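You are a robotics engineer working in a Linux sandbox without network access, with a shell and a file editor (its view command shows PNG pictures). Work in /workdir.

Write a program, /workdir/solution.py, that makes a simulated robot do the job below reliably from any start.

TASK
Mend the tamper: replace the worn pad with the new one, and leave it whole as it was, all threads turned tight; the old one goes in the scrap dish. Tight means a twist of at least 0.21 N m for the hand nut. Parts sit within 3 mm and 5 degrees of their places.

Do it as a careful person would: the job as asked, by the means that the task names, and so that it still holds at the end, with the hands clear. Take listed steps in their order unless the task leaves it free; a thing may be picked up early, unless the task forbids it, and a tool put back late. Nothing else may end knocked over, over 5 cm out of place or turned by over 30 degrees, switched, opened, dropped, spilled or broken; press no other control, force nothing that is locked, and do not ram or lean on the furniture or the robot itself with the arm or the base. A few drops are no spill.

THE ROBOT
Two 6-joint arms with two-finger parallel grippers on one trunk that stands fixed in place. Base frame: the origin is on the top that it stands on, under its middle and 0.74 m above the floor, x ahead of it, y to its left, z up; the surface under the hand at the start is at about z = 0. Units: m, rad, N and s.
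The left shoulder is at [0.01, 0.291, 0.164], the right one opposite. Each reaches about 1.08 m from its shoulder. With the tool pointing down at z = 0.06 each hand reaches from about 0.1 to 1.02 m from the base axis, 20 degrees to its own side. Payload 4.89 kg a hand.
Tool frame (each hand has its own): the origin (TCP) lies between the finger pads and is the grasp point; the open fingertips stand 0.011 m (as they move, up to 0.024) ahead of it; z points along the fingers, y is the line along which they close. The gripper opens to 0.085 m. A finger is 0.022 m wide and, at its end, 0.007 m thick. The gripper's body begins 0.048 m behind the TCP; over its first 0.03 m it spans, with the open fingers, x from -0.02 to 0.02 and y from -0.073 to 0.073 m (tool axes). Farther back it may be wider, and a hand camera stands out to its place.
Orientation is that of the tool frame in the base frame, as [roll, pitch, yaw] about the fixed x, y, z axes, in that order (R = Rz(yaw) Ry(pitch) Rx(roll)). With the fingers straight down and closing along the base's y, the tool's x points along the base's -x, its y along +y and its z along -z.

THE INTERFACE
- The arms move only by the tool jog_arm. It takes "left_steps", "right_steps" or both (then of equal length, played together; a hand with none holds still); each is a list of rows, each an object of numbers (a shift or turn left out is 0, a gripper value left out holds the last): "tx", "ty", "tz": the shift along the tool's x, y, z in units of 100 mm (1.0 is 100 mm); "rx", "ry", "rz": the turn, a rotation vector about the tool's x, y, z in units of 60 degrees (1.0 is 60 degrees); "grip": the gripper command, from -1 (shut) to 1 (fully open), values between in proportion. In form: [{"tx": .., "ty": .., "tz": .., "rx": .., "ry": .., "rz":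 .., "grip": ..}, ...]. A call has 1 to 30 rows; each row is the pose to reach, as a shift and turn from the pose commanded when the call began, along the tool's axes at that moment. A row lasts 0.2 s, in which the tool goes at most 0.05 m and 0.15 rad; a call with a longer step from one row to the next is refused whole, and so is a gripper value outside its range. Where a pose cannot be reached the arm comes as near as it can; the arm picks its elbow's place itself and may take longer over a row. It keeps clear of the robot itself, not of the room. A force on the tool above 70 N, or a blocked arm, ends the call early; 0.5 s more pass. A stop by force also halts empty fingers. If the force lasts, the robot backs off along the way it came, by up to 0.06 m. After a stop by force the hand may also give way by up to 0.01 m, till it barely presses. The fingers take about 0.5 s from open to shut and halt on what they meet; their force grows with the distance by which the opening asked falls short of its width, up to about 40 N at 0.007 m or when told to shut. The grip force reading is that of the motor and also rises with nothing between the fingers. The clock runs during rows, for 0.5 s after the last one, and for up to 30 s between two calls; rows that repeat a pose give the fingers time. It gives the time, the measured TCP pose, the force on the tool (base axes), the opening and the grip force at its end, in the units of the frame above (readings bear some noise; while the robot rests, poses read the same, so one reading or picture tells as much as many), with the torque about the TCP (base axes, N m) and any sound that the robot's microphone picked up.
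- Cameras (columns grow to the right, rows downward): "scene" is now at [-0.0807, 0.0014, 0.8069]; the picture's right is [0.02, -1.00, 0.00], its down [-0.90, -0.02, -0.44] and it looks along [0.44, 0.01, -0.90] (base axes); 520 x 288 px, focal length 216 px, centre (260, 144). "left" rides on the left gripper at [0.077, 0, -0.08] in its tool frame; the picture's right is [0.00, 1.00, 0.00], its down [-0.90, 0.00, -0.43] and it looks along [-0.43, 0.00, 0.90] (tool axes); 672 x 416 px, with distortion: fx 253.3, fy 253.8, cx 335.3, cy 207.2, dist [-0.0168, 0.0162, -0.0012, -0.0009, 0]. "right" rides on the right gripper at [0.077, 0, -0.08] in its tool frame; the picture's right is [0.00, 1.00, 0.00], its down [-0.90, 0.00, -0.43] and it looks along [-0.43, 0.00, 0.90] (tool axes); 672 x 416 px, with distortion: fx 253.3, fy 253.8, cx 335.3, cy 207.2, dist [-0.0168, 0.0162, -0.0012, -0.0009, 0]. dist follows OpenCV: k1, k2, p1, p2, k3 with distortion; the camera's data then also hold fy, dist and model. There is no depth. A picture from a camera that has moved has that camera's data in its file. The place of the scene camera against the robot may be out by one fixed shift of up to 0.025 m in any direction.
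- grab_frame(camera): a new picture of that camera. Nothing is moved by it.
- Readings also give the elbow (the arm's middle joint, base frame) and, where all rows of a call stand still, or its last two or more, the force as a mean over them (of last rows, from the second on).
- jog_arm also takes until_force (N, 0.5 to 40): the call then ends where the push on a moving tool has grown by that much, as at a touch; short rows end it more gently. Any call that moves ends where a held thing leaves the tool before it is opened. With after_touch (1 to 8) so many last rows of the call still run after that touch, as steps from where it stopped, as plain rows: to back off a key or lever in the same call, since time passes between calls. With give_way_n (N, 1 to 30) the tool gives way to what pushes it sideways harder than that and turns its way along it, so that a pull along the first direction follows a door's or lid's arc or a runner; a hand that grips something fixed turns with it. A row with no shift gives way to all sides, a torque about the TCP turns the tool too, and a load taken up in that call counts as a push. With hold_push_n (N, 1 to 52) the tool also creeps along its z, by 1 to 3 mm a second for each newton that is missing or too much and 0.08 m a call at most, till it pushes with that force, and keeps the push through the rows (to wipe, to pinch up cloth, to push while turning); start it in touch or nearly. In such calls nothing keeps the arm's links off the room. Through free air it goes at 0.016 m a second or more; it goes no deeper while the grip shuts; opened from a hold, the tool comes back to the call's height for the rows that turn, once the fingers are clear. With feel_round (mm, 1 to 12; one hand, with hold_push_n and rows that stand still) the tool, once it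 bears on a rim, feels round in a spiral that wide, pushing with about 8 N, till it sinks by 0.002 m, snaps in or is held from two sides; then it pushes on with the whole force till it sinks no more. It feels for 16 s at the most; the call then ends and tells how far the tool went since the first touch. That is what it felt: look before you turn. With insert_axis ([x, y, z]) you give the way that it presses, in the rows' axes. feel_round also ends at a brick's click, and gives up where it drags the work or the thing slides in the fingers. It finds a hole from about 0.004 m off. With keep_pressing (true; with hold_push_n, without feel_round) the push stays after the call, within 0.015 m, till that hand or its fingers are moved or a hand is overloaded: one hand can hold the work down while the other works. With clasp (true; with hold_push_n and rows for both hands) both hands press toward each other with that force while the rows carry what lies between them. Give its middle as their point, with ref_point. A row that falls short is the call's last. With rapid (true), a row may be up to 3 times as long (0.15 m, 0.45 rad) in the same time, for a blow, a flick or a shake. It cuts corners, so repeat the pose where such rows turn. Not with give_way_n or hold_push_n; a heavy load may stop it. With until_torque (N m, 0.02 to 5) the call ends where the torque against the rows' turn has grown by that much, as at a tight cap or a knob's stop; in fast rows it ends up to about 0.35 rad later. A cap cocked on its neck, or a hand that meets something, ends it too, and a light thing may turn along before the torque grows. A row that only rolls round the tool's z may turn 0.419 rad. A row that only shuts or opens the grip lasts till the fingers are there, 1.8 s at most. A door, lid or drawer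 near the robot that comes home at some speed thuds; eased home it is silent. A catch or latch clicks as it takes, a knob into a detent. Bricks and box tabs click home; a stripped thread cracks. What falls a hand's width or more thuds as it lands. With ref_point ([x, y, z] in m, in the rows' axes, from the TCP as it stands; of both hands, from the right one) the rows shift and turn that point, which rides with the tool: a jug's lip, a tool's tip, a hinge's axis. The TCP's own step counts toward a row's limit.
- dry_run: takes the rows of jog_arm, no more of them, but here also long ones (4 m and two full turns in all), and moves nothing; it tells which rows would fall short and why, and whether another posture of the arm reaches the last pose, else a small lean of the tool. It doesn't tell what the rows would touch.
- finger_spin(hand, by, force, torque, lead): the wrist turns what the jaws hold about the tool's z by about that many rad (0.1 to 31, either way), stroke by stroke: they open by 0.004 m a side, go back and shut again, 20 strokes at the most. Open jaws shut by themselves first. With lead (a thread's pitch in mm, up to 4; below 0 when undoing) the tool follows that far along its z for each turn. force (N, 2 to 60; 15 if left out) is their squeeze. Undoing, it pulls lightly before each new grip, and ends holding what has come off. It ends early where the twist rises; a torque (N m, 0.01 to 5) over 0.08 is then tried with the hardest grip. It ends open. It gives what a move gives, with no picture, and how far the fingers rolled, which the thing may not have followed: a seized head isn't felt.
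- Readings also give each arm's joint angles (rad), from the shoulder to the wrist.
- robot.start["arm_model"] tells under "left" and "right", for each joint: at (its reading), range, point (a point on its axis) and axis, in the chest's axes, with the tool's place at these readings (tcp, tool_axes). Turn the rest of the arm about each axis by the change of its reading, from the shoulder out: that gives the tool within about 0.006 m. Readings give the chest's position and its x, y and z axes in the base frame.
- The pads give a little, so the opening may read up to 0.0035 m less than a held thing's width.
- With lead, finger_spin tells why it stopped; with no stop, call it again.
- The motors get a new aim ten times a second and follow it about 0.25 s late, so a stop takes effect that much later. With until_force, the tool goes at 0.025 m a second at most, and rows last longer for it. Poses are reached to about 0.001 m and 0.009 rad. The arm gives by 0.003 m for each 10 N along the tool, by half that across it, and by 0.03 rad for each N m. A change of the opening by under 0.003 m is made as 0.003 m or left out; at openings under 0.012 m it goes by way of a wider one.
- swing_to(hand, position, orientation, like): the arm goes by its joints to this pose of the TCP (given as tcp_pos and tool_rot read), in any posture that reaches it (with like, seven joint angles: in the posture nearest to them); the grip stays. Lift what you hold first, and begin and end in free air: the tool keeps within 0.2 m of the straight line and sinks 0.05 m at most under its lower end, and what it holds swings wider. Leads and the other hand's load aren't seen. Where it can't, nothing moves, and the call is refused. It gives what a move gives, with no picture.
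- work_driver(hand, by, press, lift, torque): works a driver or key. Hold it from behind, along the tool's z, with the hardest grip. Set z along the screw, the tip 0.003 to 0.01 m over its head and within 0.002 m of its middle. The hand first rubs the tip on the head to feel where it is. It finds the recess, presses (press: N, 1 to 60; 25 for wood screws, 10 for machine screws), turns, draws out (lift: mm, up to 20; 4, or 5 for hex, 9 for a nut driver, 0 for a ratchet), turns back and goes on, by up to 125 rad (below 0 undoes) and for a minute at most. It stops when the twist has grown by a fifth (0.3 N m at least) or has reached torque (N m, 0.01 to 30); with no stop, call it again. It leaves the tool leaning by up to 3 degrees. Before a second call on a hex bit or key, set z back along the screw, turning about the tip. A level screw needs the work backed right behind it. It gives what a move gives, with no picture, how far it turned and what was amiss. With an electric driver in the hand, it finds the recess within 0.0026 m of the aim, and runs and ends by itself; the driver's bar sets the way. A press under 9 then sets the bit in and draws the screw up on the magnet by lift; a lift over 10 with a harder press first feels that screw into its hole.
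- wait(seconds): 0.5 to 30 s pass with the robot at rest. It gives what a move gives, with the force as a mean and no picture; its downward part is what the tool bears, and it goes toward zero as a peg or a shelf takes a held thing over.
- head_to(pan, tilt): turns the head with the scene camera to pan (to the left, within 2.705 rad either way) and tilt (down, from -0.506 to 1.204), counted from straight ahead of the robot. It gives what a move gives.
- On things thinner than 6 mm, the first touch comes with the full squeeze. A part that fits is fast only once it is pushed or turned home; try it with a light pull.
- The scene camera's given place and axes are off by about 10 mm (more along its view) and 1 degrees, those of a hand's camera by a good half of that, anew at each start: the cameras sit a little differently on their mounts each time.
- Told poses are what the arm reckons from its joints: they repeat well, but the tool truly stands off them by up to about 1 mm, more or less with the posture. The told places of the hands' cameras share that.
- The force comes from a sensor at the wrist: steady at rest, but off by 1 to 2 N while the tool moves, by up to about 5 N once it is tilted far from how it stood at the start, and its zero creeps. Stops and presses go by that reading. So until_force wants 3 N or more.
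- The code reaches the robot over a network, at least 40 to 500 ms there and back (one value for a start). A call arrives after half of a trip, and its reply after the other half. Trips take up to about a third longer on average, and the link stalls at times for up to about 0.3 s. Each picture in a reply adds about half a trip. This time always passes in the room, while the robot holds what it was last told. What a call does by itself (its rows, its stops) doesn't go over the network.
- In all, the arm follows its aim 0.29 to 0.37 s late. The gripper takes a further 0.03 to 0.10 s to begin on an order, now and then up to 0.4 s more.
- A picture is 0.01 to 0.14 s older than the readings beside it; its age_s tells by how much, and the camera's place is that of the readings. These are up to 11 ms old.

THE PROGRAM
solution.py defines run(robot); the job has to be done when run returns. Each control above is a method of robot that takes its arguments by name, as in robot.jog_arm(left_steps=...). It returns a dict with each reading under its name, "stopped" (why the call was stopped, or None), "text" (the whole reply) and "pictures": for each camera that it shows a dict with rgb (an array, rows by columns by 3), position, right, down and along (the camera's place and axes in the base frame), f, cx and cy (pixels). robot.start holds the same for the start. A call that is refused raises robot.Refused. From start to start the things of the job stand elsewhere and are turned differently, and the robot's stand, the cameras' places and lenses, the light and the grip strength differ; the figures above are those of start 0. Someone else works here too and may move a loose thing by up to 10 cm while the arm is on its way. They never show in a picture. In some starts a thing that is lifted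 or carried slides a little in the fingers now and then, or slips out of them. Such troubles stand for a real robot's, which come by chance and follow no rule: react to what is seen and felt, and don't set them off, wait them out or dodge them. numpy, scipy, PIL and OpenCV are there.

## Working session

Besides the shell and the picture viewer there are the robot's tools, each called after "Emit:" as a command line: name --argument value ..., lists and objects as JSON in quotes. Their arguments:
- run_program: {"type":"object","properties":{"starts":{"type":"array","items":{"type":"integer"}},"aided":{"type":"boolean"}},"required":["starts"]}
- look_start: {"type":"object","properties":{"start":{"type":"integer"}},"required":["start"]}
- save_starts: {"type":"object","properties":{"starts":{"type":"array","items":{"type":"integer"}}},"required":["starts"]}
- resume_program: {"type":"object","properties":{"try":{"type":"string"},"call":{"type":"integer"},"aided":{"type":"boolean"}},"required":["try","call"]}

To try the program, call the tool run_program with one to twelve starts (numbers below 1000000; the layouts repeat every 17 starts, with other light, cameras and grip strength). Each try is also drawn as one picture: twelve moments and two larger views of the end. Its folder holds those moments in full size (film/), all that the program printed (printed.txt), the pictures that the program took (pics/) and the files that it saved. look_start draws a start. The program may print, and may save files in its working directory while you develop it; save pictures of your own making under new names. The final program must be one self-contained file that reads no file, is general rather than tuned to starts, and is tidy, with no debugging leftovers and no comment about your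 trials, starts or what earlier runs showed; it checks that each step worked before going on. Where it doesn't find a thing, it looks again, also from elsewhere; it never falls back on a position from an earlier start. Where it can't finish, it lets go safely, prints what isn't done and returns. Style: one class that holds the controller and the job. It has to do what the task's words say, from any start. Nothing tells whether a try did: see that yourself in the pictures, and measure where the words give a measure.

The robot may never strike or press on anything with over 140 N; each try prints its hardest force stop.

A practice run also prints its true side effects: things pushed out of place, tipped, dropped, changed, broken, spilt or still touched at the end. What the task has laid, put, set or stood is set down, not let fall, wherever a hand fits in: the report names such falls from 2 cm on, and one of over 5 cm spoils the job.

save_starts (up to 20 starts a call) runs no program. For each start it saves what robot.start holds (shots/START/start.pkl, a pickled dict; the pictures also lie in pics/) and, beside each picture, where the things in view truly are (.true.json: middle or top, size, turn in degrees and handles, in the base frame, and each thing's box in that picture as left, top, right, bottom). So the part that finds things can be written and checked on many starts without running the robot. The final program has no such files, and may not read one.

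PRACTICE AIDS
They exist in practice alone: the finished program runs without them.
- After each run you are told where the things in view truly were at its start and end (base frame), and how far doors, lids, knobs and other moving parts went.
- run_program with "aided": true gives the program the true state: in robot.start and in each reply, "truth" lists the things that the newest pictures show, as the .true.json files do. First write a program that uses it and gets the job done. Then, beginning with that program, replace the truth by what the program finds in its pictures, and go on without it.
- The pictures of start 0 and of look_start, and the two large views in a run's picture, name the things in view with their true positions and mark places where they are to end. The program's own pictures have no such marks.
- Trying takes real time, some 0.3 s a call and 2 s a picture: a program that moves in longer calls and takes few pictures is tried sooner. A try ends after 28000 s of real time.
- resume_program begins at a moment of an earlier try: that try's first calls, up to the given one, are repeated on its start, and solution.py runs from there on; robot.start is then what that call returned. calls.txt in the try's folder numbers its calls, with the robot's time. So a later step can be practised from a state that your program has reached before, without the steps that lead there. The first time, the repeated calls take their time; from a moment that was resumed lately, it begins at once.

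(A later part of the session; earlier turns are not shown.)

```bash
cd /workdir; cat src/a_head.py src/b0_init.py
```

```text
"""Mend the tamper: take it apart, swap the worn pad for the new one, and build it up again.

Every thing is modelled by a few boxes and cylinders. The models are fitted to the outlines in the
hand cameras' pictures, and the arm's ways are planned round them. Poses are 4 x 4 matrices in the
base frame; units are m, rad, N and N m.
"""
from functools import cache
from itertools import chain, islice, product
from types import SimpleNamespace as Record

import cv2
import numpy as np
from numpy.linalg import inv, norm
from scipy.linalg import eigvalsh
from scipy.optimize import least_squares
from scipy.spatial.distance import cdist
from scipy.spatial.transform import Rotation

PI = np.pi
UP = np.array([0.0, 0.0, 1.0])
SIDE = {'left': 1, 'right': -1}
X, Y, Z, ROLL, PITCH, YAW = range(6)

# Mixes of red, green and blue in which a thing stands out from the grey table.
RED = np.array([0.5, -1.0, 0.5])
YELLOW = np.array([0.0, 1.0, -1.0])
BLUE = np.array([-0.6, 0.0, 0.6])
LIGHT = np.array([0.33, 0.33, 0.33])
PAPER = np.array([0.5, 0.5, -0.5])

# The table, seen from above, as cells.
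CELL = 0.004
PLAN = np.stack(np.meshgrid(np.arange(-0.1, 0.86, CELL), np.arange(-0.6, 0.72, CELL), indexing='ij'), -1)

STUDS = (-0.135, 0.135)
SEATS = (-0.084, -0.028, 0.028, 0.084)
STUD_TOP = 0.118
THREAD_LENGTH = 0.008
LEAD = 0.00125 / (2 * PI)  # how far a nut goes for each radian
SNUG, TIGHT = 0.22, 0.4

PINCH = 0.0127  # how far ahead of the TCP the fingers bear on a part
PLAY = 0.018  # how much wider than a part the fingers open
ROLL_LIMIT = 2.95
LEANS = (0.0, 0.3, 0.55, 0.8, -0.4, 1.15)
TURNS = np.arange(-6, 6) * PI / 6
LOOK_HEIGHT = 0.24
STATIONS = ((0.42, 0.2), (0.42, -0.2), (0.32, 0.0), (0.52, 0.4), (0.52, -0.4), (0.58, 0.0))
TRIES = 6


def frame(x=0.0, y=0.0, z=0.0, roll=0.0, pitch=0.0, yaw=0.0):
    pose = np.eye(4)
    pose[:3, :3] = Rotation.from_euler('xyz', [roll, pitch, yaw]).as_matrix()
    pose[:3, 3] = x, y, z
    return pose


def carry(pose, points):
    """Points given in a pose's own frame, in the frame that the pose (or each of many) is given in."""
    return points @ np.swapaxes(pose[..., :3, :3], -1, -2) + pose[..., None, :3, 3]


def tool_pose(x, y, z, heading, lean=0.0):
    """Fingers down, the camera toward heading; a lean lifts the camera's side."""
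    return frame(x, y, z, PI, -lean, heading)


def raised(pose, by=0.0, to=-np.inf):
    return frame(z=max(by, to - pose[2, 3])) @ pose


def heading_of(pose):
    return np.arctan2(pose[1, 0], pose[0, 0])


def box(length, width, bottom, top, colour=None, at=np.eye(4)):
    half = np.array([length, width, top - bottom]) / 2
    return Record(pose=at @ frame(z=(bottom + top) / 2), half=half, round=False, colour=colour,
                  corners=half * list(product((-1, 1), repeat=3)))


def drum(diameter, bottom, top, colour=None, at=np.eye(4)):
    half = np.array([diameter, diameter, top - bottom]) / 2
    rims = [(np.cos(a), np.sin(a), end) for a in np.arange(48) * PI / 24 for end in (-1, 1)]
    return Record(pose=at @ frame(z=(bottom + top) / 2), half=half, round=True, colour=colour, corners=half * rims)


def holes(diameter, height, colour, places=(0.0,)):
    return [drum(diameter, height, height, -colour, frame(x)) for x in places]


def thing(name, solids, rests=(np.eye(4),), round=False, width=None, pinch=None, good_fit=0.55):
    """A model. It can lie in any of its rests, is gripped across its width at the height pinch."""
    return Record(name=name, solids=solids, rests=rests, round=round, width=width, pinch=pinch,
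                  good_fit=good_fit, pose=None, home=None, on_tamper=None)


def plate_model():
    solids = [box(0.319, 0.0897, 0, 0.015, -LIGHT), box(0.2356, 0.0642, 0.015, 0.022, BLUE)]
    for x in STUDS:
        solids += [drum(0.02, 0.015, 0.052, at=frame(x)), drum(0.009, 0.052, STUD_TOP, at=frame(x))]
    return thing('tamper', solids, good_fit=0.35)


def nut_model():
    solids = [drum(0.0297, 0.0067, 0.017, RED), drum(0.016, 0, 0.0067), *holes(0.0078, 0.017, RED)]
    rests = np.eye(4), frame(z=0.017, pitch=PI), frame(-0.0118, z=0.015, pitch=PI / 2)
    return thing('hand nut', solids, rests, True, 0.03, 0.0133)


def spacer_model():
    solids = [drum(0.022, 0, 0.024, YELLOW), *holes(0.011, 0.024, LIGHT)]
    return thing('spacer', solids, (np.eye(4), frame(-0.012, z=0.011, pitch=PI / 2)), True, 0.022, 0.015)


def pad_model(name, colour):
    solids = [drum(0.0435, 0.0186, 0.0187, colour), drum(0.044, 0, 0.0187), drum(0.014, 0.0187, 0.061)]
    return thing(name, solids, (np.eye(4), frame(-0.008, z=0.026, pitch=1.92)), True, 0.014, 0.042)


def top_bar_model():
    solids = [box(0.304, 0.03, 0.0139, 0.014, LIGHT), box(0.304, 0.03, 0, 0.014), *holes(0.0104, 0.014, LIGHT, STUDS)]
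    return thing('top bar', solids, width=0.03, pinch=0.0133)


def guide_bar_model():
    solids = [box(0.304, 0.03, 0, 0.012, YELLOW), *holes(0.0092, 0.012, YELLOW, STUDS),
              *holes(0.015, 0.012, YELLOW, SEATS)]
    return thing('guide bar', solids, width=0.03, pinch=0.0128)


def dish_model():
    return thing('scrap dish', [box(0.139, 0.1095, 0, 0.026, RED)])


def leaflet_model():
    return thing('leaflet', [box(0.42, 0.002, 0, 0.305, PAPER, frame(y=-0.096, roll=-0.518)),
                             box(0.42, 0.002, 0, 0.268, at=frame(y=0.096, roll=0.152))], good_fit=0.35)


def robot_model(shoulders):
    solids = [drum(0.11, 0, 0.12), box(0.2, 0.08, 0.05, 0.8, at=frame(-0.07))]
    for x, y, z in shoulders:
        solids += [drum(0.16, 0, 0.1, at=frame(x, y)), drum(0.13, 0.1, z + 0.08, at=frame(x, y))]
    return thing('robot', solids)


def upright(part):
    return part.pose[2, 2] > 0.95


def distance(points, things):
    """How far each point is from the nearest of the things, 0.15 m at most; below 0 inside of one."""
    flat = points.reshape(-1, 3)
    low, high = flat.min(0), flat.max(0)
    nearest = np.full(len(flat), 0.15)
    for item in things:
        for solid in item.solids:
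            pose = item.pose @ solid.pose
            middle = pose[:3, 3]
            if solid.half[2] == 0 or norm(middle - middle.clip(low, high)) > norm(solid.half) + 0.15:
                continue
            x, y, z = np.abs(pose[:3, :3].T @ (flat - middle).T)
            if solid.round:
                out = np.array([np.hypot(x, y) - solid.half[0], z - solid.half[2]])
            else:
                out = np.array([x, y, z]) - solid.half[:, None]
            nearest = np.minimum(nearest, norm(out.clip(0), axis=0) + out.max(0).clip(None, 0))
    return nearest.reshape(points.shape[:-1])


def hidden(points, eye, things):
    """Whether one of the things stands between each point and the eye."""
    result = np.zeros(len(points), bool)
    for item in things:
        for solid in item.solids:
            half = solid.half - 0.0004
            if half.min() < 0:
                continue
            back = inv(item.pose @ solid.pose)
            start = carry(back, points)
            way = carry(back, eye[None]) - start + 1e-12
            enter, leave = np.sort([(-half - start) / way, (half - start) / way], 0)
            if solid.round:
                square = (way[:, :2] ** 2).sum(1)
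                nearest = -(way * start)[:, :2].sum(1) / square
                chord = np.sqrt((nearest ** 2 - ((start[:, :2] ** 2).sum(1) - half[0] ** 2) / square).clip(0))
                enter[:, 0], leave[:, 0] = nearest - chord, nearest + chord
            result |= enter.max(1).clip(0) < leave.min(1).clip(None, 1)
    return result


def gripper_balls(gap):
    """The gripper with its camera as balls (x, y, z, radius) in the tool frame."""
    tip = 0.024 - 0.013 * (gap / 0.085) ** 2.2
    balls = [(0, 0, z, 0.04) for z in (-0.095, -0.135, -0.175)] + [(0.078, 0, -0.1, 0.032), (0.05, 0, -0.125, 0.03)]
    for side in (-1, 1):
        balls += [(x, side * (gap / 2 + 0.004), tip - z, 0.0055)
                  for x in (-0.0065, 0, 0.0065) for z in np.arange(0.0045, 0.04, 0.007)]
        balls += [(0, side * (gap / 2 + 0.016), tip - 0.046, 0.017), (0, side * (gap / 3 + 0.026), tip - 0.068, 0.021),
                  (0, side * 0.036, -0.08, 0.024)]
    return np.array(balls)


def load_balls(part):
    """A part as balls (x, y, z, radius) in its own frame."""
    balls = []
    for solid in part.solids:
        radius = solid.half[1]
        ends = np.diag(solid.half - radius)[solid.half.argmax()]
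        if solid.half[2] > 0.001:
            for share in np.linspace(-1, 1, 1 + int(np.ceil(2 * norm(ends) / radius))):
                balls.append([*solid.pose[:3, 3] + share * ends, radius])
    return np.array(balls)


def camera_of(view):
    return view.told @ view.mount


def project(view, points, remount=np.eye(4)):
    """The pixels at which a view shows points; remount is a trial change of the camera's seat."""
    local = carry(inv(camera_of(view) @ remount), points)
    depth = np.where(local[..., 2] > 0.005, local[..., 2], np.nan)
    x, y = local[..., 0] / depth, local[..., 1] / depth
    k1, k2, p1, p2, k3 = view.dist
    r2 = x * x + y * y
    radial = 1 + r2 * (k1 + r2 * (k2 + r2 * k3))
    bent = np.stack([x * radial + 2 * p1 * x * y + p2 * (r2 + 2 * x * x),
                     y * radial + 2 * p2 * x * y + p1 * (r2 + 2 * y * y)], -1)
    return bent * view.focal + view.centre


def colours_at(view, pixels):
    """The colours at a table of pixels; not a number outside of the picture."""
    where = np.nan_to_num(pixels, nan=-9).clip(-9, 9999).astype(np.float32)
    return cv2.remap(view.rgb, where, None, cv2.INTER_LINEAR, borderValue=(np.nan,) * 3)


def from_above(view, height):
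    """The view as a plan of the table, true for all that lies at this height."""
    return colours_at(view, project(view, np.dstack([PLAN, np.full(PLAN.shape[:2], height)])))


def walk_round(corners, flat, count):
    """Evenly spread points on the outline that corners have when they are seen at the places flat.

    Also gives, for each point, one just ahead of it.
    """
    hull = cv2.convexHull(flat.astype(np.float32), returnPoints=False).ravel()
    hull = np.append(hull, hull[0])
    run = np.append(0, norm(np.diff(np.arctan(flat[hull]), axis=0), axis=1).cumsum())
    count = count or int(np.clip(run[-1] / 0.008, 16, 160))
    stations = (np.arange(count) + 0.5) * run[-1] / count
    return [np.stack([np.interp(stations + lead, run, axis) for axis in corners[hull].T], -1)
            for lead in (0, run[-1] * 1e-4)]


def outward(points, ahead):
    step = ahead[:, :2] - points[:, :2]
    return step[:, ::-1] * (1, -1) / norm(step, axis=1, keepdims=True)


def find_edges(view, colour, pixels, normals, reach):
    """How far along each normal the colour falls off most steeply; not a number where it does not."""
    steps = np.arange(-reach - 1, reach + 1.01, 0.25)
    profile = colours_at(view, pixels[:, None] + steps[:, None] * normals[:, None]) @ colour
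    fall = np.nan_to_num(profile[:, :-6] - profile[:, 6:])
    fall = (fall[:, :-2] + fall[:, 1:-1] + fall[:, 2:]) / 3
    best = fall.argmax(1)
    inner = best.clip(1, fall.shape[1] - 2)
    before, peak, after = (fall[np.arange(len(fall)), inner + shift] for shift in (-1, 0, 1))
    offset = steps[inner + 4] + 0.125 * (before - after) / np.minimum(before - 2 * peak + after, -1e-9)
    return np.where((best == inner) & (peak > 0.06), offset, np.nan)


def likely_poses(things, view, turns, count):
    """Shifts and turns on the table that lay the things' outlines on colour steps in the view, best first."""
    plan_at = cache(lambda centimetres: from_above(view, centimetres / 100))
    score = np.zeros((len(turns), *PLAN.shape[:2]), np.float32)
    for item in things:
        for solid in item.solids:
            if solid.colour is None or solid.half[2] == 0:
                continue
            corners = carry(item.pose @ solid.pose, solid.corners)
            points, ahead = walk_round(corners, corners[:, :2], 12 if solid.round else 28)
            probes = points[:, None, :2] + outward(points, ahead)[:, None] * [[-0.005], [0.006]]
            for point, probe in zip(points, probes):
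                low, high = corners[:, 2].min(), corners[:, 2].max()
                if high - low > 0.1:
                    low = high = point[2]
                inside, foot, top = (plan_at(round(z * 100)) @ solid.colour.astype(np.float32)
                                     for z in ((low + high) / 2, low, high))
                outside = np.fmin(foot, top)
                for sheet, turn in zip(score, turns):
                    near, far = np.rint(-probe @ frame(yaw=turn)[:2, :2].T / CELL).astype(int)
                    sheet += np.fmax(np.roll(inside, near, (0, 1)) - np.roll(outside, far, (0, 1)), 0).clip(0, 0.2)
    best = cv2.GaussianBlur(score.max(0), (3, 3), 0.6)
    for _ in range(count):
        cell = np.unravel_index(best.argmax(), best.shape)
        best[norm(PLAN - PLAN[cell], axis=-1) < 0.03] = 0
        yield frame(*PLAN[cell], yaw=turns[score[:, cell[0], cell[1]].argmax()])




class Mender:
    """The controller and the job. A step that goes wrong raises RuntimeError and is tried again."""

    def __init__(self, robot):
        self.robot = robot
        self.reading = start = robot.start
        self.hand = None  # the hand at work; the other one is parked
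        self.held = None
        self.grasp = None  # the held part's pose in the tool frame
        self.view = None  # the newest one
        self.grey = {}
        self.mount = {hand: np.eye(4) for hand in SIDE}  # how each camera sits off its told place
        self.calibrated = set()
        self.camera_to_tool = {hand: inv(self.camera_pose(start['pictures'][hand])) @ self.tool(hand) for hand in SIDE}
        self.shoulder = {hand: np.add(start['chest position'], start['arm_model'][hand]['point'][0]) for hand in SIDE}
        self.parking = {hand: tool_pose(0.5, 0.2 * side, 0.8, PI, -1.0) for hand, side in SIDE.items()}
        self.bare = None
        self.reserved = {}

        self.body = robot_model(self.shoulder.values())
        self.body.pose = np.eye(4)
        self.tamper, self.dish, self.leaflet = plate_model(), dish_model(), leaflet_model()
        self.new_pad = pad_model('new pad', LIGHT)
        self.pads = [self.mounted(pad_model('pad', LIGHT), x, 0.015) for x in SEATS]
        self.guide_bar = self.mounted(guide_bar_model(), 0, 0.052)
        self.spacers = [self.mounted(spacer_model(), x, 0.064) for x in STUDS]
        self.top_bar = self.mounted(top_bar_model(), 0, 0.088)
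        self.nuts = [self.mounted(nut_model(), x, 0.102) for x in STUDS]
        self.parts = [self.new_pad, *self.pads, self.guide_bar, *self.spacers, self.top_bar, *self.nuts]

    # What is where

    @staticmethod
    def mounted(part, x, z):
        part.home = part.on_tamper = frame(x, 0, z)
        return part

    def known(self):
        return [item for item in (self.body, self.tamper, self.dish, self.leaflet, *self.parts) if item.pose is not None]

    def put(self, item, pose):
        """Note where a thing is. The parts on the tamper go where the tamper goes."""
        item.pose = pose
        for part in self.parts:
            if part.on_tamper is not None:
                part.pose = None if self.tamper.pose is None else self.tamper.pose @ part.on_tamper

    def seat(self, part, on_tamper):
        part.on_tamper = on_tamper
        self.put(self.tamper, self.tamper.pose)

    def read(self, name, hand=None):
        return self.reading[f'{hand or self.hand}_{name}']

    def tool(self, hand=None):
        return frame(*self.read('tcp_pos', hand), *self.read('tool_rot', hand))
```

```bash
cd /workdir; cat src/b_vision.py
```

```text
    # Seeing

    def look(self):
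        """A view from the working hand's camera, with its colours set against those of the table."""
        picture = self.robot.grab_frame(camera=self.hand)['pictures'][self.hand]
        rgb = np.asarray(picture['rgb'], np.float32)
        if self.hand not in self.grey:
            level = rgb.mean(2)
            self.grey[self.hand] = np.median(rgb[(level > 40) & (level < 200) & (np.ptp(rgb, axis=2) < 0.3 * level)], 0)
        told = self.camera_pose(picture)
        self.view = Record(rgb=rgb / self.grey[self.hand], told=told, tool=told @ self.camera_to_tool[self.hand],
                           mount=self.mount[self.hand], calibrated=self.hand in self.calibrated,
                           gap=self.read('finger_gap'), focal=(picture['f'], picture.get('fy', picture['f'])),
                           centre=(picture['cx'], picture['cy']), dist=picture.get('dist', np.zeros(5)))
        if self.held:
            self.held.pose = self.view.tool @ self.grasp
        return self.view

    @staticmethod
    def camera_pose(picture):
        pose = frame(*picture['position'])
        axes = np.array([picture['right'], picture['down'], picture['along']]).T
        pose[:3, :3] = Rotation.from_matrix(axes).as_matrix()
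        return pose

    def in_sight(self, view, points):
        """Which of the points lie in the picture, hidden neither by the gripper nor by a known thing."""
        pixels = project(view, points)
        seen = ((pixels > 4) & (pixels < np.array(view.rgb.shape[1::-1]) - 5)).all(1)
        eye = camera_of(view)[:3, 3]
        rays = (points - eye) / norm(points - eye, axis=1, keepdims=True)
        balls = gripper_balls(view.gap)
        balls = balls[balls[:, 0] < 0.04]
        offsets = carry(view.tool, balls[:, :3]) - eye
        along = (rays @ offsets.T).clip(0, norm(points - eye, axis=1, keepdims=True))
        seen &= (norm(offsets - along[..., None] * rays[:, None], axis=2) > balls[:, 3] + 0.001).all(1)
        things = [Record(solids=item.solids, pose=view.tool @ inv(self.view.tool) @ item.pose)
                  if item is self.held else item for item in self.known()]
        return seen & ~hidden(points, eye, things)

    def trace(self, things, view, reach):
        """The things' outline points in sight: place, pixel and normal of the edge found within reach, direction."""
        traced = [np.zeros((0, 10))]
        for item in things:
            for solid in item.solids:
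                corners = carry(item.pose @ solid.pose, solid.corners)
                local = carry(inv(camera_of(view)), corners)
                if solid.colour is None or local[:, 2].min() < 0.01:
                    continue
                points, ahead = walk_round(corners, local[:, :2] / local[:, 2:], None)
                pixels = project(view, points)
                normals = outward(pixels, project(view, ahead))
                span = np.ceil(np.clip(reach * view.focal[0] / local[:, 2].mean(), 2, 30))
                offsets = find_edges(view, solid.colour, pixels, normals, span)
                directions = (ahead - points) / norm(ahead - points, axis=1, keepdims=True)
                traced.append(np.hstack([points, pixels + offsets[:, None] * normals, normals, directions]))
        traced = np.vstack(traced)
        return traced[self.in_sight(view, traced[:, :3])]

    def fit(self, things, views, slack, free=(X, Y, YAW), axes=None, calibrate=False):
        """Move the things as one, freely in the given ways of the axes, till their outlines meet the views' edges.

        With calibrate, the camera's seat on the hand is fitted too. Gives the share of the outlines that was met.
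        """
        free = [*free, *range(6, 12)] if calibrate else list(free)
        axes = frame(*things[0].pose[:3, 3]) if axes is None else axes
        scale = np.array([1, 1, 1, 20, 20, 20, 1, 1, 1, 2, 2, 2])[free] * 0.01

        def changes(values):
            full = np.zeros(12)
            full[free] = values * scale
            return axes @ frame(*full[:6]) @ inv(axes), frame(*full[6:])

        def misses(values):
            move, remount = changes(values)
            return np.concatenate([((project(view, carry(move, t[:, :3]), remount) - t[:, 3:5]) * t[:, 5:7]).sum(1)
                                   for view, t in zip(views, traces)] + [values])

        for reach in slack * np.array([1, 0.6, 0.3, 0.1, 0]):
            traces = [t[np.isfinite(t[:, 3])] for t in (self.trace(things, view, reach) for view in views)]
            solution = least_squares(misses, np.zeros(len(free)), loss='cauchy', f_scale=0.5 + 150 * reach, max_nfev=12)
            move, remount = changes(solution.x)
            self.put(things[0], move @ things[0].pose)
            views[0].mount[:] = views[0].mount @ remount
        return self.agreement(things, views)

    def agreement(self, things, views, unseen=0.0):
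        """The share of the things' outlines in sight that lies on edges, in the direction where that is least.

        Where next to nothing is in sight, it comes to the value unseen.
        """
        in_sight, met = 2 * np.eye(2), 2 * np.eye(2) * unseen
        for view in views:
            t = self.trace(things, view, 0)
            on_edge = norm(project(view, t[:, :3]) - t[:, 3:5], axis=1) < 1.1
            in_sight += t[:, 7:9].T @ t[:, 7:9]
            met += t[on_edge, 7:9].T @ t[on_edge, 7:9]
        return eigvalsh(met, in_sight)[0]

    def with_nuts(self, item):
        return [item] + [nut for nut in self.nuts if item is self.tamper and nut.on_tamper is not None]

    def refine(self, item, views, slack=0.006, calibrate=False):
        """Fit a thing that stands on the table; it keeps its pose unless the views bear out the new one."""
        before = item.pose
        free = (X, Y) if item.round and upright(item) else (X, Y, YAW)
        quality = self.fit(self.with_nuts(item), views, slack, free, calibrate=calibrate)
        if quality < item.good_fit and not calibrate:
            self.put(item, before)
        return quality

    def recognise(self, item, view):
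        """Search one view for a thing, in each way that it can lie. Tells whether it is there."""
        last, mount = item.pose, view.mount.copy()
        others = [other for other in self.known() if other is not item and other.on_tamper is None]
        middle = -PI / 2 if last is None else heading_of(last)
        found = []
        for rest in item.rests:
            self.put(item, rest)
            if item.round:
                turns = [0.0] if abs(rest[2, 2]) > 0.95 else TURNS
            else:
                turns = middle + np.arange(-30, 30) * PI / 60
            for place in list(likely_poses(self.with_nuts(item), view, turns, 5)):
                self.put(item, place @ rest)
                if distance(carry(item.pose, item.solids[0].pose[None, :3, 3]), others)[0] > 0.004:
                    quality = self.refine(item, [view], 0.012, calibrate=not view.calibrated)
                    found.append((quality + 0.1 * upright(item), item.pose))
                    view.mount[:] = mount
        quality, pose = max(found, key=lambda entry: entry[0], default=(0, None))
        self.put(item, pose if quality > item.good_fit + 0.2 else last)
        return item.pose is not last

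    def overviews(self, near=None):
        """Go from one high station to the next, the nearest first, and give the view from each."""
        stations = STATIONS if near is None else sorted(STATIONS, key=lambda station: norm(station - near[:2, 3]))
        for x, y in stations:
            hands = [self.hand] if self.held else sorted(SIDE, key=lambda hand: hand != self.hand)
            if self.approach([(hand, tool_pose(x, y, 0.38, PI, 0.45), []) for hand in hands]) is not None:
                yield self.look()

    def find(self, item, views=()):
        """Find a thing anew: in the views at hand, else from the high stations."""
        for view in chain(views, self.overviews(item.pose)):
            if self.recognise(item, view):
                return
        raise RuntimeError(f'the {item.name} is nowhere to be seen')

    def map_table(self, views):
        """Mark the cells where some view shows the bare table."""
        bare = np.zeros(PLAN.shape[:2], np.uint8)
        for view in views:
            plan = cv2.blur(np.nan_to_num(from_above(view, 0)), (2, 2))
            level = plan.mean(2)
            bare |= (level > 0.45) & (level < 1.8) & (np.ptp(plan, axis=2) < 0.13 * level)
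        self.bare = cv2.erode(cv2.medianBlur(bare, 5), np.ones((7, 7))).astype(bool)
```

```bash
cd /workdir; cat src/c_plan.py src/d_move.py
```

```text
    # Planning

    def arm(self, hand, poses):
        """For each tool pose: balls round the arm's links, the wrist's roll, and whether the arm can take it."""
        side, shoulder = SIDE[hand], self.shoulder[hand]
        axis = poses[:, :3, 2]
        wrist = poses[:, :3, 3] - 0.242 * axis
        x, y, _ = (wrist - shoulder).T
        radius = np.hypot(x, y).clip(0.134)
        azimuth = np.arctan2(y, x) + side * np.arcsin(0.1333 / radius)
        ahead = np.stack([np.cos(azimuth), np.sin(azimuth), 0 * azimuth], 1)
        inward = side * np.cross(ahead, UP)
        link = side * np.cross(inward, axis)
        link /= norm(link, axis=1, keepdims=True)
        forearm_end = wrist - 0.1 * link - 0.127 * inward
        reach, rise = ((forearm_end - shoulder) * ahead).sum(1), forearm_end[:, 2] - shoulder[2]
        span = np.hypot(reach, rise)
        slope = np.arctan2(rise, reach) + np.arccos(((0.425 ** 2 + span ** 2 - 0.392 ** 2) / (0.85 * span)).clip(-1, 1))
        elbow = shoulder + 0.425 * (np.cos(slope)[:, None] * ahead + np.sin(slope)[:, None] * UP)
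        centres = ([shoulder + out * inward for out in (0.07, 0.11, 0.15)]
                   + [shoulder + 0.138 * inward + share * (elbow - shoulder) for share in (0.2, 0.4, 0.6, 0.8, 1)]
                   + [elbow + share * (forearm_end - elbow) for share in (0.25, 0.5, 0.75, 1)]
                   + [wrist - 0.1 * link, wrist])
        roll = np.arctan2((poses[:, :3, 1] * link).sum(1), -(poses[:, :3, 0] * link).sum(1))
        able = (radius > 0.21) & (span < 0.805) & (np.abs(roll) < ROLL_LIMIT) & (axis[:, 2] < -0.3)
        return Record(centres=np.stack(centres, 1), radii=np.array([0.08] * 3 + [0.06] * 11), roll=roll, able=able)

    def clearance(self, hand, poses, gap, skip=None, laden=False):
        """For each tool pose, the room left round the arm, the gripper and, if laden, the held part."""
        poses = np.asarray(poses)
        things = [item for item in self.known() if item is not skip and item is not self.held]
        arm = self.arm(hand, poses)
        other = next(name for name in SIDE if name != hand)
        parked = self.arm(other, self.parking[other][None])
        balls = gripper_balls(gap)
        if laden and self.held:
            load = load_balls(self.held)
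            balls = np.vstack([balls, np.hstack([carry(self.grasp, load[:, :3]), load[:, 3:]])])
        centres, radii = carry(poses, balls[:, :3]), balls[:, 3]
        links = np.hstack([arm.centres[:, :7], parked.centres.repeat(len(poses), 0)])
        apart = norm(centres[:, :, None] - links[:, None], axis=3) - np.append(arm.radii[:7], parked.radii)
        over_table = np.where(radii > 0.01, centres[..., 2], np.inf)
        room = (np.minimum.reduce([distance(centres, things), apart.min(2), over_table]) - radii).min(1)
        arm_room = (distance(arm.centres, [item for item in things if item is not self.body]) - arm.radii).min(1)
        return np.where(arm.able, np.minimum(room, arm_room), -1)

    def line(self, hand, start, end, step=0.04):
        """Tool poses, a row apart, straight from start to end; the wrist rolls the way round that is open to it."""
        normal = np.cross(start[:3, 2], end[:3, 2])
        swing = normal * np.arctan2(norm(normal), start[:3, 2] @ end[:3, 2]) / max(norm(normal), 1e-9)
        twist = heading_of((Rotation.from_rotvec(swing).as_matrix() @ start[:3, :3]).T @ end[:3, :3])
        shift = end[:3, 3] - start[:3, 3]
        for turn in (twist, twist - np.copysign(2 * PI, twist)):
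            count = int(np.ceil(max(norm(shift) / step, np.hypot(norm(swing), turn) / 0.125, 1)))
            share = np.arange(1, count + 1)[:, None] / count
            poses = np.tile(np.eye(4), (count, 1, 1))
            poses[:, :3, :3] = (Rotation.from_rotvec(share * swing).as_matrix() @ start[:3, :3]
                                @ Rotation.from_rotvec(share * turn * UP).as_matrix())
            poses[:, :3, 3] = start[:3, 3] + share * shift
            if np.abs(np.diff(self.arm(hand, np.array([start, *poses])).roll)).max() < PI:
                break
        return list(poses)

    def route(self, hand, start, end):
        """Tool poses from start to end that keep clear of everything, or None."""
        gap = self.read('finger_gap', hand)
        at_start, at_end = self.clearance(hand, [start, end], gap, laden=True)
        if at_end < 0:
            return None
        ways = [[]]
        for height in (0.19, 0.28, 0.42):
            first, last = raised(start, to=height), raised(end, to=height)
            ways.append([first, last])
            for pose in (first, last):
                ways.append([first, frame(*(0.34, 0.05 * SIDE[hand]) - pose[:2, 3]) @ pose, last])
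        for way in ways:
            stops = [start, *way, end]
            poses = [pose for a, b in zip(stops, stops[1:]) if not np.allclose(a, b) for pose in self.line(hand, a, b)]
            poses = poses or [end]
            if self.clearance(hand, poses, gap, laden=True).min() > min(0.012, at_start, at_end) - 0.002:
                return poses
        return None

    def ranked(self, options, gap, skip=None):
        """Options (cost, hand, tool pose, more) that are clear, as (hand, tool pose, more), the handiest first."""
        scored = []
        for hand in SIDE:
            own = [option for option in options if option[1] == hand]
            if not own:
                continue
            poses = np.array([option[2] for option in own])
            room = self.clearance(hand, poses, gap, skip)
            rolls = self.arm(hand, np.array([self.tool(hand), *poses])).roll
            far = norm(poses[:, :3, 3] - self.shoulder[hand], axis=1)
            costs = (60 * (0.015 - room).clip(0) + 0.08 * np.abs(rolls[1:] - rolls[0]) + 0.04 * np.abs(rolls[1:])
                     + 6 * (far - 0.68).clip(0) + 6 * (0.28 - far).clip(0) + 0.5 * (hand != self.hand))
            scored += [(option[0] + cost, option[1:]) for option, cost, free in zip(own, costs, room) if free > 0.001]
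        return [option for _, option in sorted(scored, key=lambda entry: entry[0])]

    def grips(self, part):
        """Tool poses that grip a part with the fingers closing level, each with its cost."""
        if part.round and abs(part.pose[2, 2]) > 0.95:
            headings = heading_of(self.tamper.pose) + TURNS
        else:
            along = part.pose[:2, 2 if part.round else 0]
            headings = np.arctan2(along[1], along[0]) + np.array([0, PI])
        x, y, z = carry(part.pose, part.pinch * UP[None])[0]
        for heading, lean in product(headings, LEANS):
            lowest = 0.0025 + 0.01 * np.cos(lean) + 0.011 * abs(np.sin(lean))
            yield 2.5 * abs(lean), tool_pose(x, y, max(z, lowest), heading, lean) @ frame(z=-PINCH)

    def spots(self, part, near):
        """Upright poses for a part on the bare table, well clear of all else, each with its cost; best first."""
        turns = [0.0] if part.round else TURNS
        cells = PLAN[::6, ::6].reshape(-1, 2)
        cells = cells[(cells[:, 0] > 0.1) & (cells[:, 0] < 0.62) & (np.abs(cells[:, 1]) < 0.45)]
        poses = np.repeat([frame(yaw=heading_of(part.pose) + turn) for turn in turns], len(cells), 0)
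        poses[:, :2, 3] = np.tile(cells, (len(turns), 1))
        balls = load_balls(part)[::2]
        points = carry(poses, balls[:, :3])
        others = [item for item in self.known() if item is not part]
        others += [ghost for name, ghost in self.reserved.items() if name != part.name]
        room = (distance(points, others) - balls[:, 3]).min(1)
        index = np.rint((points[..., :2] - PLAN[0, 0]) / CELL).astype(int).clip(0, np.array(PLAN.shape[:2]) - 1)
        usable = (room > 0.018) & self.bare[index[..., 0], index[..., 1]].all(1)
        cramped = (0.3 - cdist(poses[:, :2, 3], [shoulder[:2] for shoulder in self.shoulder.values()])).clip(0).sum(1)
        cramped += (0.18 - norm(poses[:, :2, 3], axis=1)).clip(0)
        costs = (3 * norm(poses[:, :2, 3] - near[:2, 3], axis=1) + 15 * (0.055 - room).clip(0) + 15 * cramped
                 + 0.15 * np.abs(np.repeat(turns, len(cells))))
        return [(costs[i], poses[i]) for i in costs.argsort() if usable[i]]

    def places(self, part, target):
        """Poses in which a part may end on the tamper, in the dish or (with no target) on the table, with costs."""
        if target is self.tamper:
            places = [(0, target.pose @ part.home)]
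        elif target is self.dish:
            places = [(0, target.pose @ frame(z=0.004))]
        else:
            places = self.spots(part, part.pose if part.home is None else self.tamper.pose @ part.home)
            places = places[:12] + places[12:300:12]
        return [(cost, pose @ frame(yaw=turn)) for cost, pose in places for turn in (TURNS if part.round else [0])]

    def strokes(self, hand, pose, sense):
        """Clear rolls of the wrist about a tool pose's axis as options; each holds its first pose and the others."""
        rolls = np.arange(-15, 16) * 0.19 * sense
        poses = [pose @ frame(yaw=roll) for roll in rolls - self.arm(hand, pose[None]).roll[0]]
        nut = min(self.nuts, key=lambda nut: norm(nut.pose[:3, 3] - pose[:3, 3]))
        clear = self.clearance(hand, poses, nut.width + PLAY, nut) > 0.002
        return [(0.15 * (30 - size), hand, poses[first], poses[first + 2:first + size + 1:2])
                for size in (30, 26, 22, 18, 14, 10) for first in range(0, 31 - size, 2)
                if clear[first:first + size + 1].all()]

    # Moving

    def jog(self, rows, **guard):
        """Play rows on the working hand. Tells whether the guard (until_force or the like) stopped them."""
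        rows = [{key: float(value) for key, value in row.items()} for row in rows]
        self.reading = self.robot.jog_arm(**{f'{self.hand}_steps': rows}, **guard)
        if self.held:
            self.held.pose = self.tool() @ self.grasp
            if abs(self.read('finger_gap') - self.held.width) > 0.004:
                part, self.held = self.held, None
                raise RuntimeError(f'the {part.name} slipped out of the fingers')
        stopped = self.reading['stopped']
        if stopped and not guard:
            raise RuntimeError(stopped)
        return bool(stopped)

    def rows_to(self, poses):
        """Rows for tool poses, in whole steps of the arm's aim, which goes by millimetres and half degrees."""
        def axes(angles):
            return Rotation.from_euler('xyz', np.round(np.array(angles) * 360 / PI) * PI / 360)

        back = axes(self.read('tool_rot')).inv()
        rows = []
        for pose in poses:
            shift = back.apply(np.round(pose[:3, 3] - self.read('tcp_pos'), 3))
            turn = (back * axes(Rotation.from_matrix(pose[:3, :3]).as_euler('xyz'))).as_rotvec()
            rows.append(dict(zip(('tx', 'ty', 'tz', 'rx', 'ry', 'rz'), map(float, (*shift * 10, *turn * 3 / PI)))))
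        return rows

    def follow(self, poses, **guard):
        """Go through tool poses and come to rest at the last. Tells whether the guard stopped the move."""
        poses = [*poses, poses[-1]]
        for first in range(0, len(poses), 23):
            if self.jog(self.rows_to(poses[first:first + 23]), **guard):
                return True
        if not guard and norm(self.tool()[:3, 3] - poses[-1][:3, 3]) > 0.008:
            raise RuntimeError('the arm fell short of its aim')
        return False

    def move(self, pose, step=0.04, **guard):
        return self.follow(self.line(self.hand, self.tool(), pose, step), **guard)

    def settle(self, pose):
        """Go to a pose in free air, as exactly as the arm's steps allow."""
        self.move(pose)
        for _ in range(2):
            if max(abs(value) for value in self.rows_to([pose])[0].values()) > 1e-4:
                self.follow([pose])

    def rise(self, by, step=0.04, **guard):
        """Go straight up or down from the pose last asked for, keeping any strain to the side as it is."""
        count = int(np.ceil(abs(by) / step))
        shift = self.tool()[2, :3] * by * 10
        rows = [dict(zip(('tx', 'ty', 'tz'), shift * i / count)) for i in range(1, count + 1)]
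        return self.jog(rows + rows[-1:], **guard)

    def roll(self, angle, ahead, step=0.41, **guard):
        """Roll the wrist clockwise by angle while going ahead along the fingers."""
        count = int(abs(angle) / step) + 1
        rows = [dict(rz=share * angle * 3 / PI, tz=share * ahead * 10) for share in np.arange(1, count + 1) / count]
        if count > 29:
            return self.roll(angle / 2, ahead / 2, step, **guard) or self.roll(angle / 2, ahead / 2, step, **guard)
        return self.jog(rows + rows[-1:], **guard)

    def set_gap(self, gap):
        self.jog([dict(grip=min(gap / 0.0425 - 1, 1))])

    def push(self):
        """The upward force on the tool."""
        return self.read('wrist_force')[2]

    def park(self):
        if self.hand:
            poses = self.route(self.hand, self.tool(), self.parking[self.hand])
            self.follow(poses or self.line(self.hand, self.tool(), self.parking[self.hand]))
            self.hand = None

    def in_reach(self, poses):
        """Whether the robot itself finds these tool poses, one after the other, in reach."""
        stride = len(poses) // 28 + 1
        try:
            reply = self.robot.dry_run(**{f'{self.hand}_steps': self.rows_to(poses[::-1][::stride][::-1])})
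        except self.robot.Refused:
            return False
        return 'fall short' not in reply['text']

    def approach(self, options):
        """Go to the first of the options (hand, pose, later poses) that can be carried out, and give it; else None."""
        for hand, pose, later in islice(options, 24):
            poses = self.route(hand, self.tool(hand), pose)
            if poses is None:
                continue
            if hand != self.hand:
                self.park()
                self.hand = hand
            if self.in_reach(poses + later):
                self.follow(poses)
                return later
        return None
```

```bash
cd /workdir; cat src/e_job.py
```

```text
    # Handling parts

    def lifted(self, part, pose, on_tamper):
        """The tool pose that holds a part clear above where it is gripped or set down with this pose."""
        if on_tamper:
            return raised(pose, to=STUD_TOP + 0.018 + part.pinch + PINCH)
        return raised(pose, 0.06)

    def close_in(self, base, hover):
        """Measure a thing from here and again from the tool pose hover, which goes with the thing.

        Gives how far the thing is from where it was thought to be; or None, if it had to be found anew.
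        """
        before = base.pose
        views = [self.look()]
        if self.refine(base, views) >= base.good_fit:
            self.move(base.pose @ inv(before) @ hover)
            views.append(self.look())
            self.refine(base, views, 0.002)
            if self.agreement(self.with_nuts(base), views[1:], unseen=1) >= base.good_fit:
                return base.pose @ inv(before)
        self.find(base, views[-1:])
        return None

    def reach_for(self, part, options):
        """Go above a part by one of the options, measure where it is, and lower the open fingers round it.

        Gives the option's further poses. The options are a function, since the part may turn out to have moved.
        """
        base = part if part.on_tamper is None else self.tamper
        for _ in range(TRIES):
            poses = self.approach((hand, raised(pose, to=LOOK_HEIGHT), [pose, *more]) for hand, pose, more in options())
            if poses is None:
                raise RuntimeError(f'no way to grip the {part.name}')
            grip = inv(part.pose) @ poses[0]
            self.set_gap(part.width + PLAY)
            if self.close_in(base, self.lifted(part, poses[0], base is self.tamper)) is not None:
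                break
        else:
            raise RuntimeError(f'the {part.name} could not be measured')
        pose = part.pose @ grip
        self.settle(self.lifted(part, pose, base is self.tamper))
        if self.rise(pose[2, 3] - self.tool()[2, 3], 0.01, until_force=8):
            raise RuntimeError(f'the fingers met something on their way to the {part.name}')
        self.grasp = inv(grip)
        self.grasp[[X, Z], 3] += (inv(self.tool()) @ pose)[[X, Z], 3]
        return poses[1:]

    def clasp(self, part):
        self.set_gap(0)
        if abs(self.read('finger_gap') - part.width) > 0.003:
            raise RuntimeError(f'the fingers did not close on the {part.name}')

    def lift(self, part):
        """Take the gripped part straight up and off whatever it is on."""
        height = self.lifted(part, self.tool(), part.on_tamper is not None)[2, 3]
        self.held, part.on_tamper = part, None
        if self.rise(height - self.tool()[2, 3], 0.01, until_force=25):
            raise RuntimeError(f'the {part.name} sticks')

    def let_go(self, on_tamper=False):
        """Open the fingers and draw them up, clear of the part."""
        part, self.held = self.held, None
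        self.set_gap(part.width + PLAY)
        self.rise(self.lifted(part, self.tool(), on_tamper)[2, 3] - self.tool()[2, 3])

    def pick(self, part, target):
        """Pick a part up so that it can be put on the target; failing that, so that it can be laid on the table."""
        def options():
            gap = part.width + PLAY
            grips = self.ranked([(cost, hand, pose, []) for cost, pose in self.grips(part) for hand in SIDE], gap, part)
            for aim in (target, None):
                places = np.array([pose for _, pose in self.places(part, aim)]).reshape(-1, 4, 4)
                for hand, pose, more in grips:
                    if len(places) and self.clearance(hand, places @ inv(part.pose) @ pose, gap, part).max() > 0.001:
                        yield hand, pose, more

        self.reach_for(part, options)
        self.clasp(part)
        self.lift(part)

    def has_slid(self, view):
        """Whether the view shows the held part well off its place in the fingers; if so, the new place is kept."""
        part = self.held
        part.pose = view.tool @ self.grasp
        quality = self.fit([part], [view], 0.01, (X, Y, Z, PITCH, YAW), view.tool @ frame(z=PINCH))
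        seen = inv(view.tool) @ part.pose
        corners = carry(part.solids[0].pose, part.solids[0].corners)
        moved = (carry(seen, corners) - carry(self.grasp, corners))[:, [X, Z] if part.round else [Z]]
        slid = quality > 0.4 and norm(moved, axis=1).max() > (0.006 if part.round else 0.012)
        if slid:
            self.grasp = seen
        part.pose = view.tool @ self.grasp
        return slid

    def outlooks(self, part, pose, target):
        """Pairs of a high and a near tool pose that let the camera see where this tool pose sets the part down."""
        high, near = raised(pose, to=LOOK_HEIGHT), self.lifted(part, pose, target is self.tamper)
        if target is None:
            return [(near, near)]
        if part.round:
            return [(high, near)]
        return [(high @ frame(0.03, aside), raised(near, 0.03) @ frame(0.0, aside)) for aside in (0.1, -0.1)]

    def carry_to(self, target):
        """Carry the held part above its place on the target, if any, and give the tool poses for setting it there."""
        part = self.held
        for _ in range(TRIES):
            options = [(cost, self.hand, pose @ inv(self.grasp), []) for cost, pose in self.places(part, target)]
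            if target is self.tamper and part.name == 'hand nut':
                plumb = [pose for _, _, pose, _ in options if pose[2, 2] < -0.999]
                options = self.strokes(self.hand, plumb[0], 1) if plumb else []
            poses = self.approach(
                (hand, high, [near, self.lifted(part, pose, target is self.tamper), pose, *more])
                for hand, pose, more in self.ranked(options, part.width + PLAY)
                for high, near in self.outlooks(part, pose, target))
            if poses is None:
                raise RuntimeError(f'no way to set the {part.name} down')
            change = np.eye(4) if target is None else self.close_in(target, poses[0])
            if change is None:
                continue
            if not self.has_slid(self.view if target else self.look()):
                return [change @ pose for pose in poses[1:]]
            if target is self.tamper:
                raise RuntimeError(f'the {part.name} slid in the fingers')
        raise RuntimeError(f'the place for the {part.name} could not be measured')

    def lay_down(self, target=None):
        """Set the held part down in the dish or on the table."""
        part = self.held
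        above, pose = self.carry_to(target)
        self.move(raised(pose, 0.02))
        for depth in (0.003, 0.007, 0.012):
            if self.rise(pose[2, 3] - depth - self.tool()[2, 3], 0.003, until_force=6):
                break
        if self.tool()[2, 3] - pose[2, 3] > 0.008:
            self.move(above)
            self.bare[norm(PLAN - part.pose[:2, 3], axis=2) < 0.03] = False
            raise RuntimeError(f'the {part.name} met something on its way down')
        place = pose @ self.grasp
        self.let_go()
        part.pose = place

    def press_home(self, height):
        """Lower the held part till the tool is down at this height, feeling for the way where the part catches."""
        for _ in range(5):
            while self.tool()[2, 3] > height + 0.0012:
                way = max(height - 0.002 - self.tool()[2, 3], -0.056)
                if self.rise(way, 0.002, until_force=5) or way > -0.056:
                    break
            caught = self.tool()[2, 3]
            if caught < height + 0.002:
                return
            self.jog([{}] * 3, hold_push_n=10, feel_round=4, insert_axis=list(map(float, -self.tool()[2, :3])))
            if self.tool()[2, 3] > caught - 0.0015:
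                break
        raise RuntimeError(f'the {self.held.name} does not go home')

    def put_on(self):
        """Put the held part in its place on the tamper; a nut is screwed on and tightened."""
        part = self.held
        above, pose, *stroke = self.carry_to(self.tamper)
        self.settle(above)
        if stroke:
            self.press_home(pose[2, 3] + THREAD_LENGTH + 0.001)
            self.screw_on(part, pose[2, 3], 0.38 * len(stroke))
        else:
            self.press_home(pose[2, 3])
        self.let_go(True)
        self.seat(part, part.home)

    # Threads

    def wrist(self):
        return self.arm(self.hand, self.tool()[None]).roll[0]

    def holds_fast(self):
        """Whether the gripped nut resists a light pull."""
        slack = self.push()
        self.rise(0.002)
        pull = slack - self.push()
        self.rise(-0.002)
        return pull > 2.5

    def regrip(self, nut, wrist, height):
        """Open the fingers, bring the wrist back to this roll and the tool to this height, and grip the nut again."""
        self.held = None
        self.set_gap(nut.width + 0.01)
        self.roll(wrist - self.wrist(), np.round(self.tool()[2, 3] - height, 3))
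        self.clasp(nut)

    def turn(self, angle, step=0.41, **guard):
        """Turn the gripped nut clockwise, following its thread. Tells whether the guard stopped it."""
        return self.roll(angle, angle * LEAD, step, **guard)

    def unscrew(self, nut):
        """Undo a nut stroke by stroke and lift it off its stud."""
        def options():
            pose = next(self.grips(nut))[1]
            return self.ranked([stroke for hand in SIDE for stroke in self.strokes(hand, pose, -1)], nut.width + PLAY, nut)

        stroke = 0.38 * len(self.reach_for(nut, options))
        first = self.wrist()
        self.clasp(nut)
        for _ in range(int(2 * THREAD_LENGTH / LEAD / stroke)):
            self.turn(-stroke)
            if not self.holds_fast():
                return self.lift(nut)
            height = min(nut.on_tamper[2, 3] + stroke * LEAD, nut.home[2, 3] + THREAD_LENGTH)
            self.seat(nut, raised(nut.home, to=height))
            self.regrip(nut, first, height + nut.pinch + PINCH)
        raise RuntimeError('the hand nut does not come off')

    def screw_on(self, nut, height, stroke):
        """Run the held nut down its thread, to where the tool is at this height, and tighten it."""
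        first = self.wrist()
        left = THREAD_LENGTH
        for _ in range(int(1.6 * THREAD_LENGTH / LEAD / stroke) + 3):
            snug = self.turn(stroke, 0.41 if left > (stroke + PI) * LEAD else 0.15, until_torque=SNUG)
            left -= (self.wrist() - first) * LEAD
            self.seat(nut, raised(nut.home, max(left, 0)))
            self.regrip(nut, first, height + max(left, 0.001))
            if snug and left < 0.002:
                break
        else:
            raise RuntimeError('the hand nut does not run down its thread')
        for _ in range(5):
            if self.turn(1.1, 0.04, until_torque=TIGHT) and self.wrist() - first < 0.3:
                self.held = nut
                return
            self.regrip(nut, first, height)
        raise RuntimeError('the hand nut does not get tight')

    # The job

    def calibrate(self, overview):
        """Find how the working hand's camera really sits, from views of the tamper in many poses."""
        views = [overview]
        for along, height in ((0.0, 0.3), (0.06, 0.19), (-0.06, 0.19)):
            x, y, _ = carry(self.tamper.pose, np.array([[along, 0, 0]]))[0]
            poses = [tool_pose(x, y, height, heading_of(self.tamper.pose) + turn) for turn in TURNS[::3]]
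            while poses:
                pose = poses.pop(np.abs(self.arm(self.hand, np.array(poses)).roll - self.wrist()).argmin())
                if self.approach([(self.hand, pose, [])]) is not None:
                    views.append(self.look())
                    if len(views) < 7:
                        self.refine(self.tamper, views, 0.05 / len(views), calibrate=True)
        if len(views) < 6 or self.refine(self.tamper, views, calibrate=True) < 0.55:
            raise RuntimeError(f'the {self.hand} camera could not be calibrated')
        self.calibrated.add(self.hand)
        for view in views:
            view.calibrated = True
        return views

    def survey(self):
        """Park the arms, calibrate both cameras and find the things of the job."""
        for self.hand in SIDE:
            self.park()
        overviews, views = [], []
        for hand, station in zip(SIDE, STATIONS):
            self.approach([(hand, tool_pose(*station, 0.38, PI, 0.45), [])])
            overviews.append(self.look())
            if self.tamper.pose is None:
                self.find(self.tamper, overviews)
            views += self.calibrate(overviews[-1])
            if self.leaflet.pose is None:
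                self.find(self.leaflet, views)
        self.refine(self.leaflet, views, 0.01)
        for item in (self.dish, self.new_pad):
            self.find(item, overviews)
        self.map_table(overviews)
        for bar in (self.top_bar, self.guide_bar):
            for _, pose in self.spots(bar, bar.pose)[:1]:
                self.reserved[bar.name] = Record(solids=bar.solids, pose=pose)

    def worn_pad(self):
        """Tell the worn pad, which is brown, from the others."""
        for view in self.overviews(self.tamper.pose):
            browns = []
            for pad in self.pads:
                points = carry(pad.pose, drum(0.03, 0.0187, 0.0187).corners + 0.0187 * UP)
                colours = colours_at(view, project(view, points)[None])[0][self.in_sight(view, points)]
                browns.append(np.median(colours @ (1, 0, -1) / colours.sum(1)) if len(colours) > 20 else 0)
            if sum(brown > 0.2 for brown in browns) == 1:
                worn = self.pads[np.argmax(browns)]
                worn.name, worn.solids[0].colour = 'worn pad', YELLOW
                return worn
        raise RuntimeError('the worn pad cannot be told from the others')

    def recover(self):
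        """After a setback: get clear of the work, and lay down what the hand still holds."""
        if not self.held:
            self.set_gap(min(self.read('finger_gap') + 0.015, 0.06))
        self.rise(max(0.17 - self.tool()[2, 3], 0.01), 0.01, until_force=30)
        if self.held:
            self.lay_down()

    def bring(self, part, target):
        """Bring a part onto the tamper, into the dish or (with no target) onto the table, through any setbacks."""
        for attempt in range(TRIES):
            try:
                if attempt:
                    self.recover()
                if part.name == 'hand nut' and part.on_tamper is not None:
                    self.unscrew(part)
                else:
                    self.pick(part, target)
                return self.put_on() if target is self.tamper else self.lay_down(target)
            except (RuntimeError, self.robot.Refused) as setback:
                reason = setback
        raise RuntimeError(reason)

    def mend(self):
        stack = [*self.nuts, self.top_bar, *self.spacers, self.guide_bar]
        todo = ['take the tamper apart', 'put the worn pad in the scrap dish', 'fit the new pad', 'build the tamper up']
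        try:
            self.survey()
            for part in stack:
                self.bring(part, None)
            todo.pop(0)
            worn = self.worn_pad()
            self.bring(worn, self.dish)
            todo.pop(0)
            self.new_pad.home = worn.home
            self.bring(self.new_pad, self.tamper)
            todo.pop(0)
            for part in reversed(stack):
                self.bring(part, self.tamper)
            print('The tamper is mended.')
        except (RuntimeError, self.robot.Refused) as reason:
            print(f'Stopped: {reason}. Not done: {", ".join(todo)}.')
        self.withdraw()

    def withdraw(self):
        """Let go of everything and take the hand out of the way."""
        try:
            if self.held or self.tool()[2, 3] < 0.14:
                self.recover()
            self.park()
        except (RuntimeError, self.robot.Refused) as reason:
            print(f'The hand could not be drawn back: {reason}.')


def run(robot):
    Mender(robot).mend()
```

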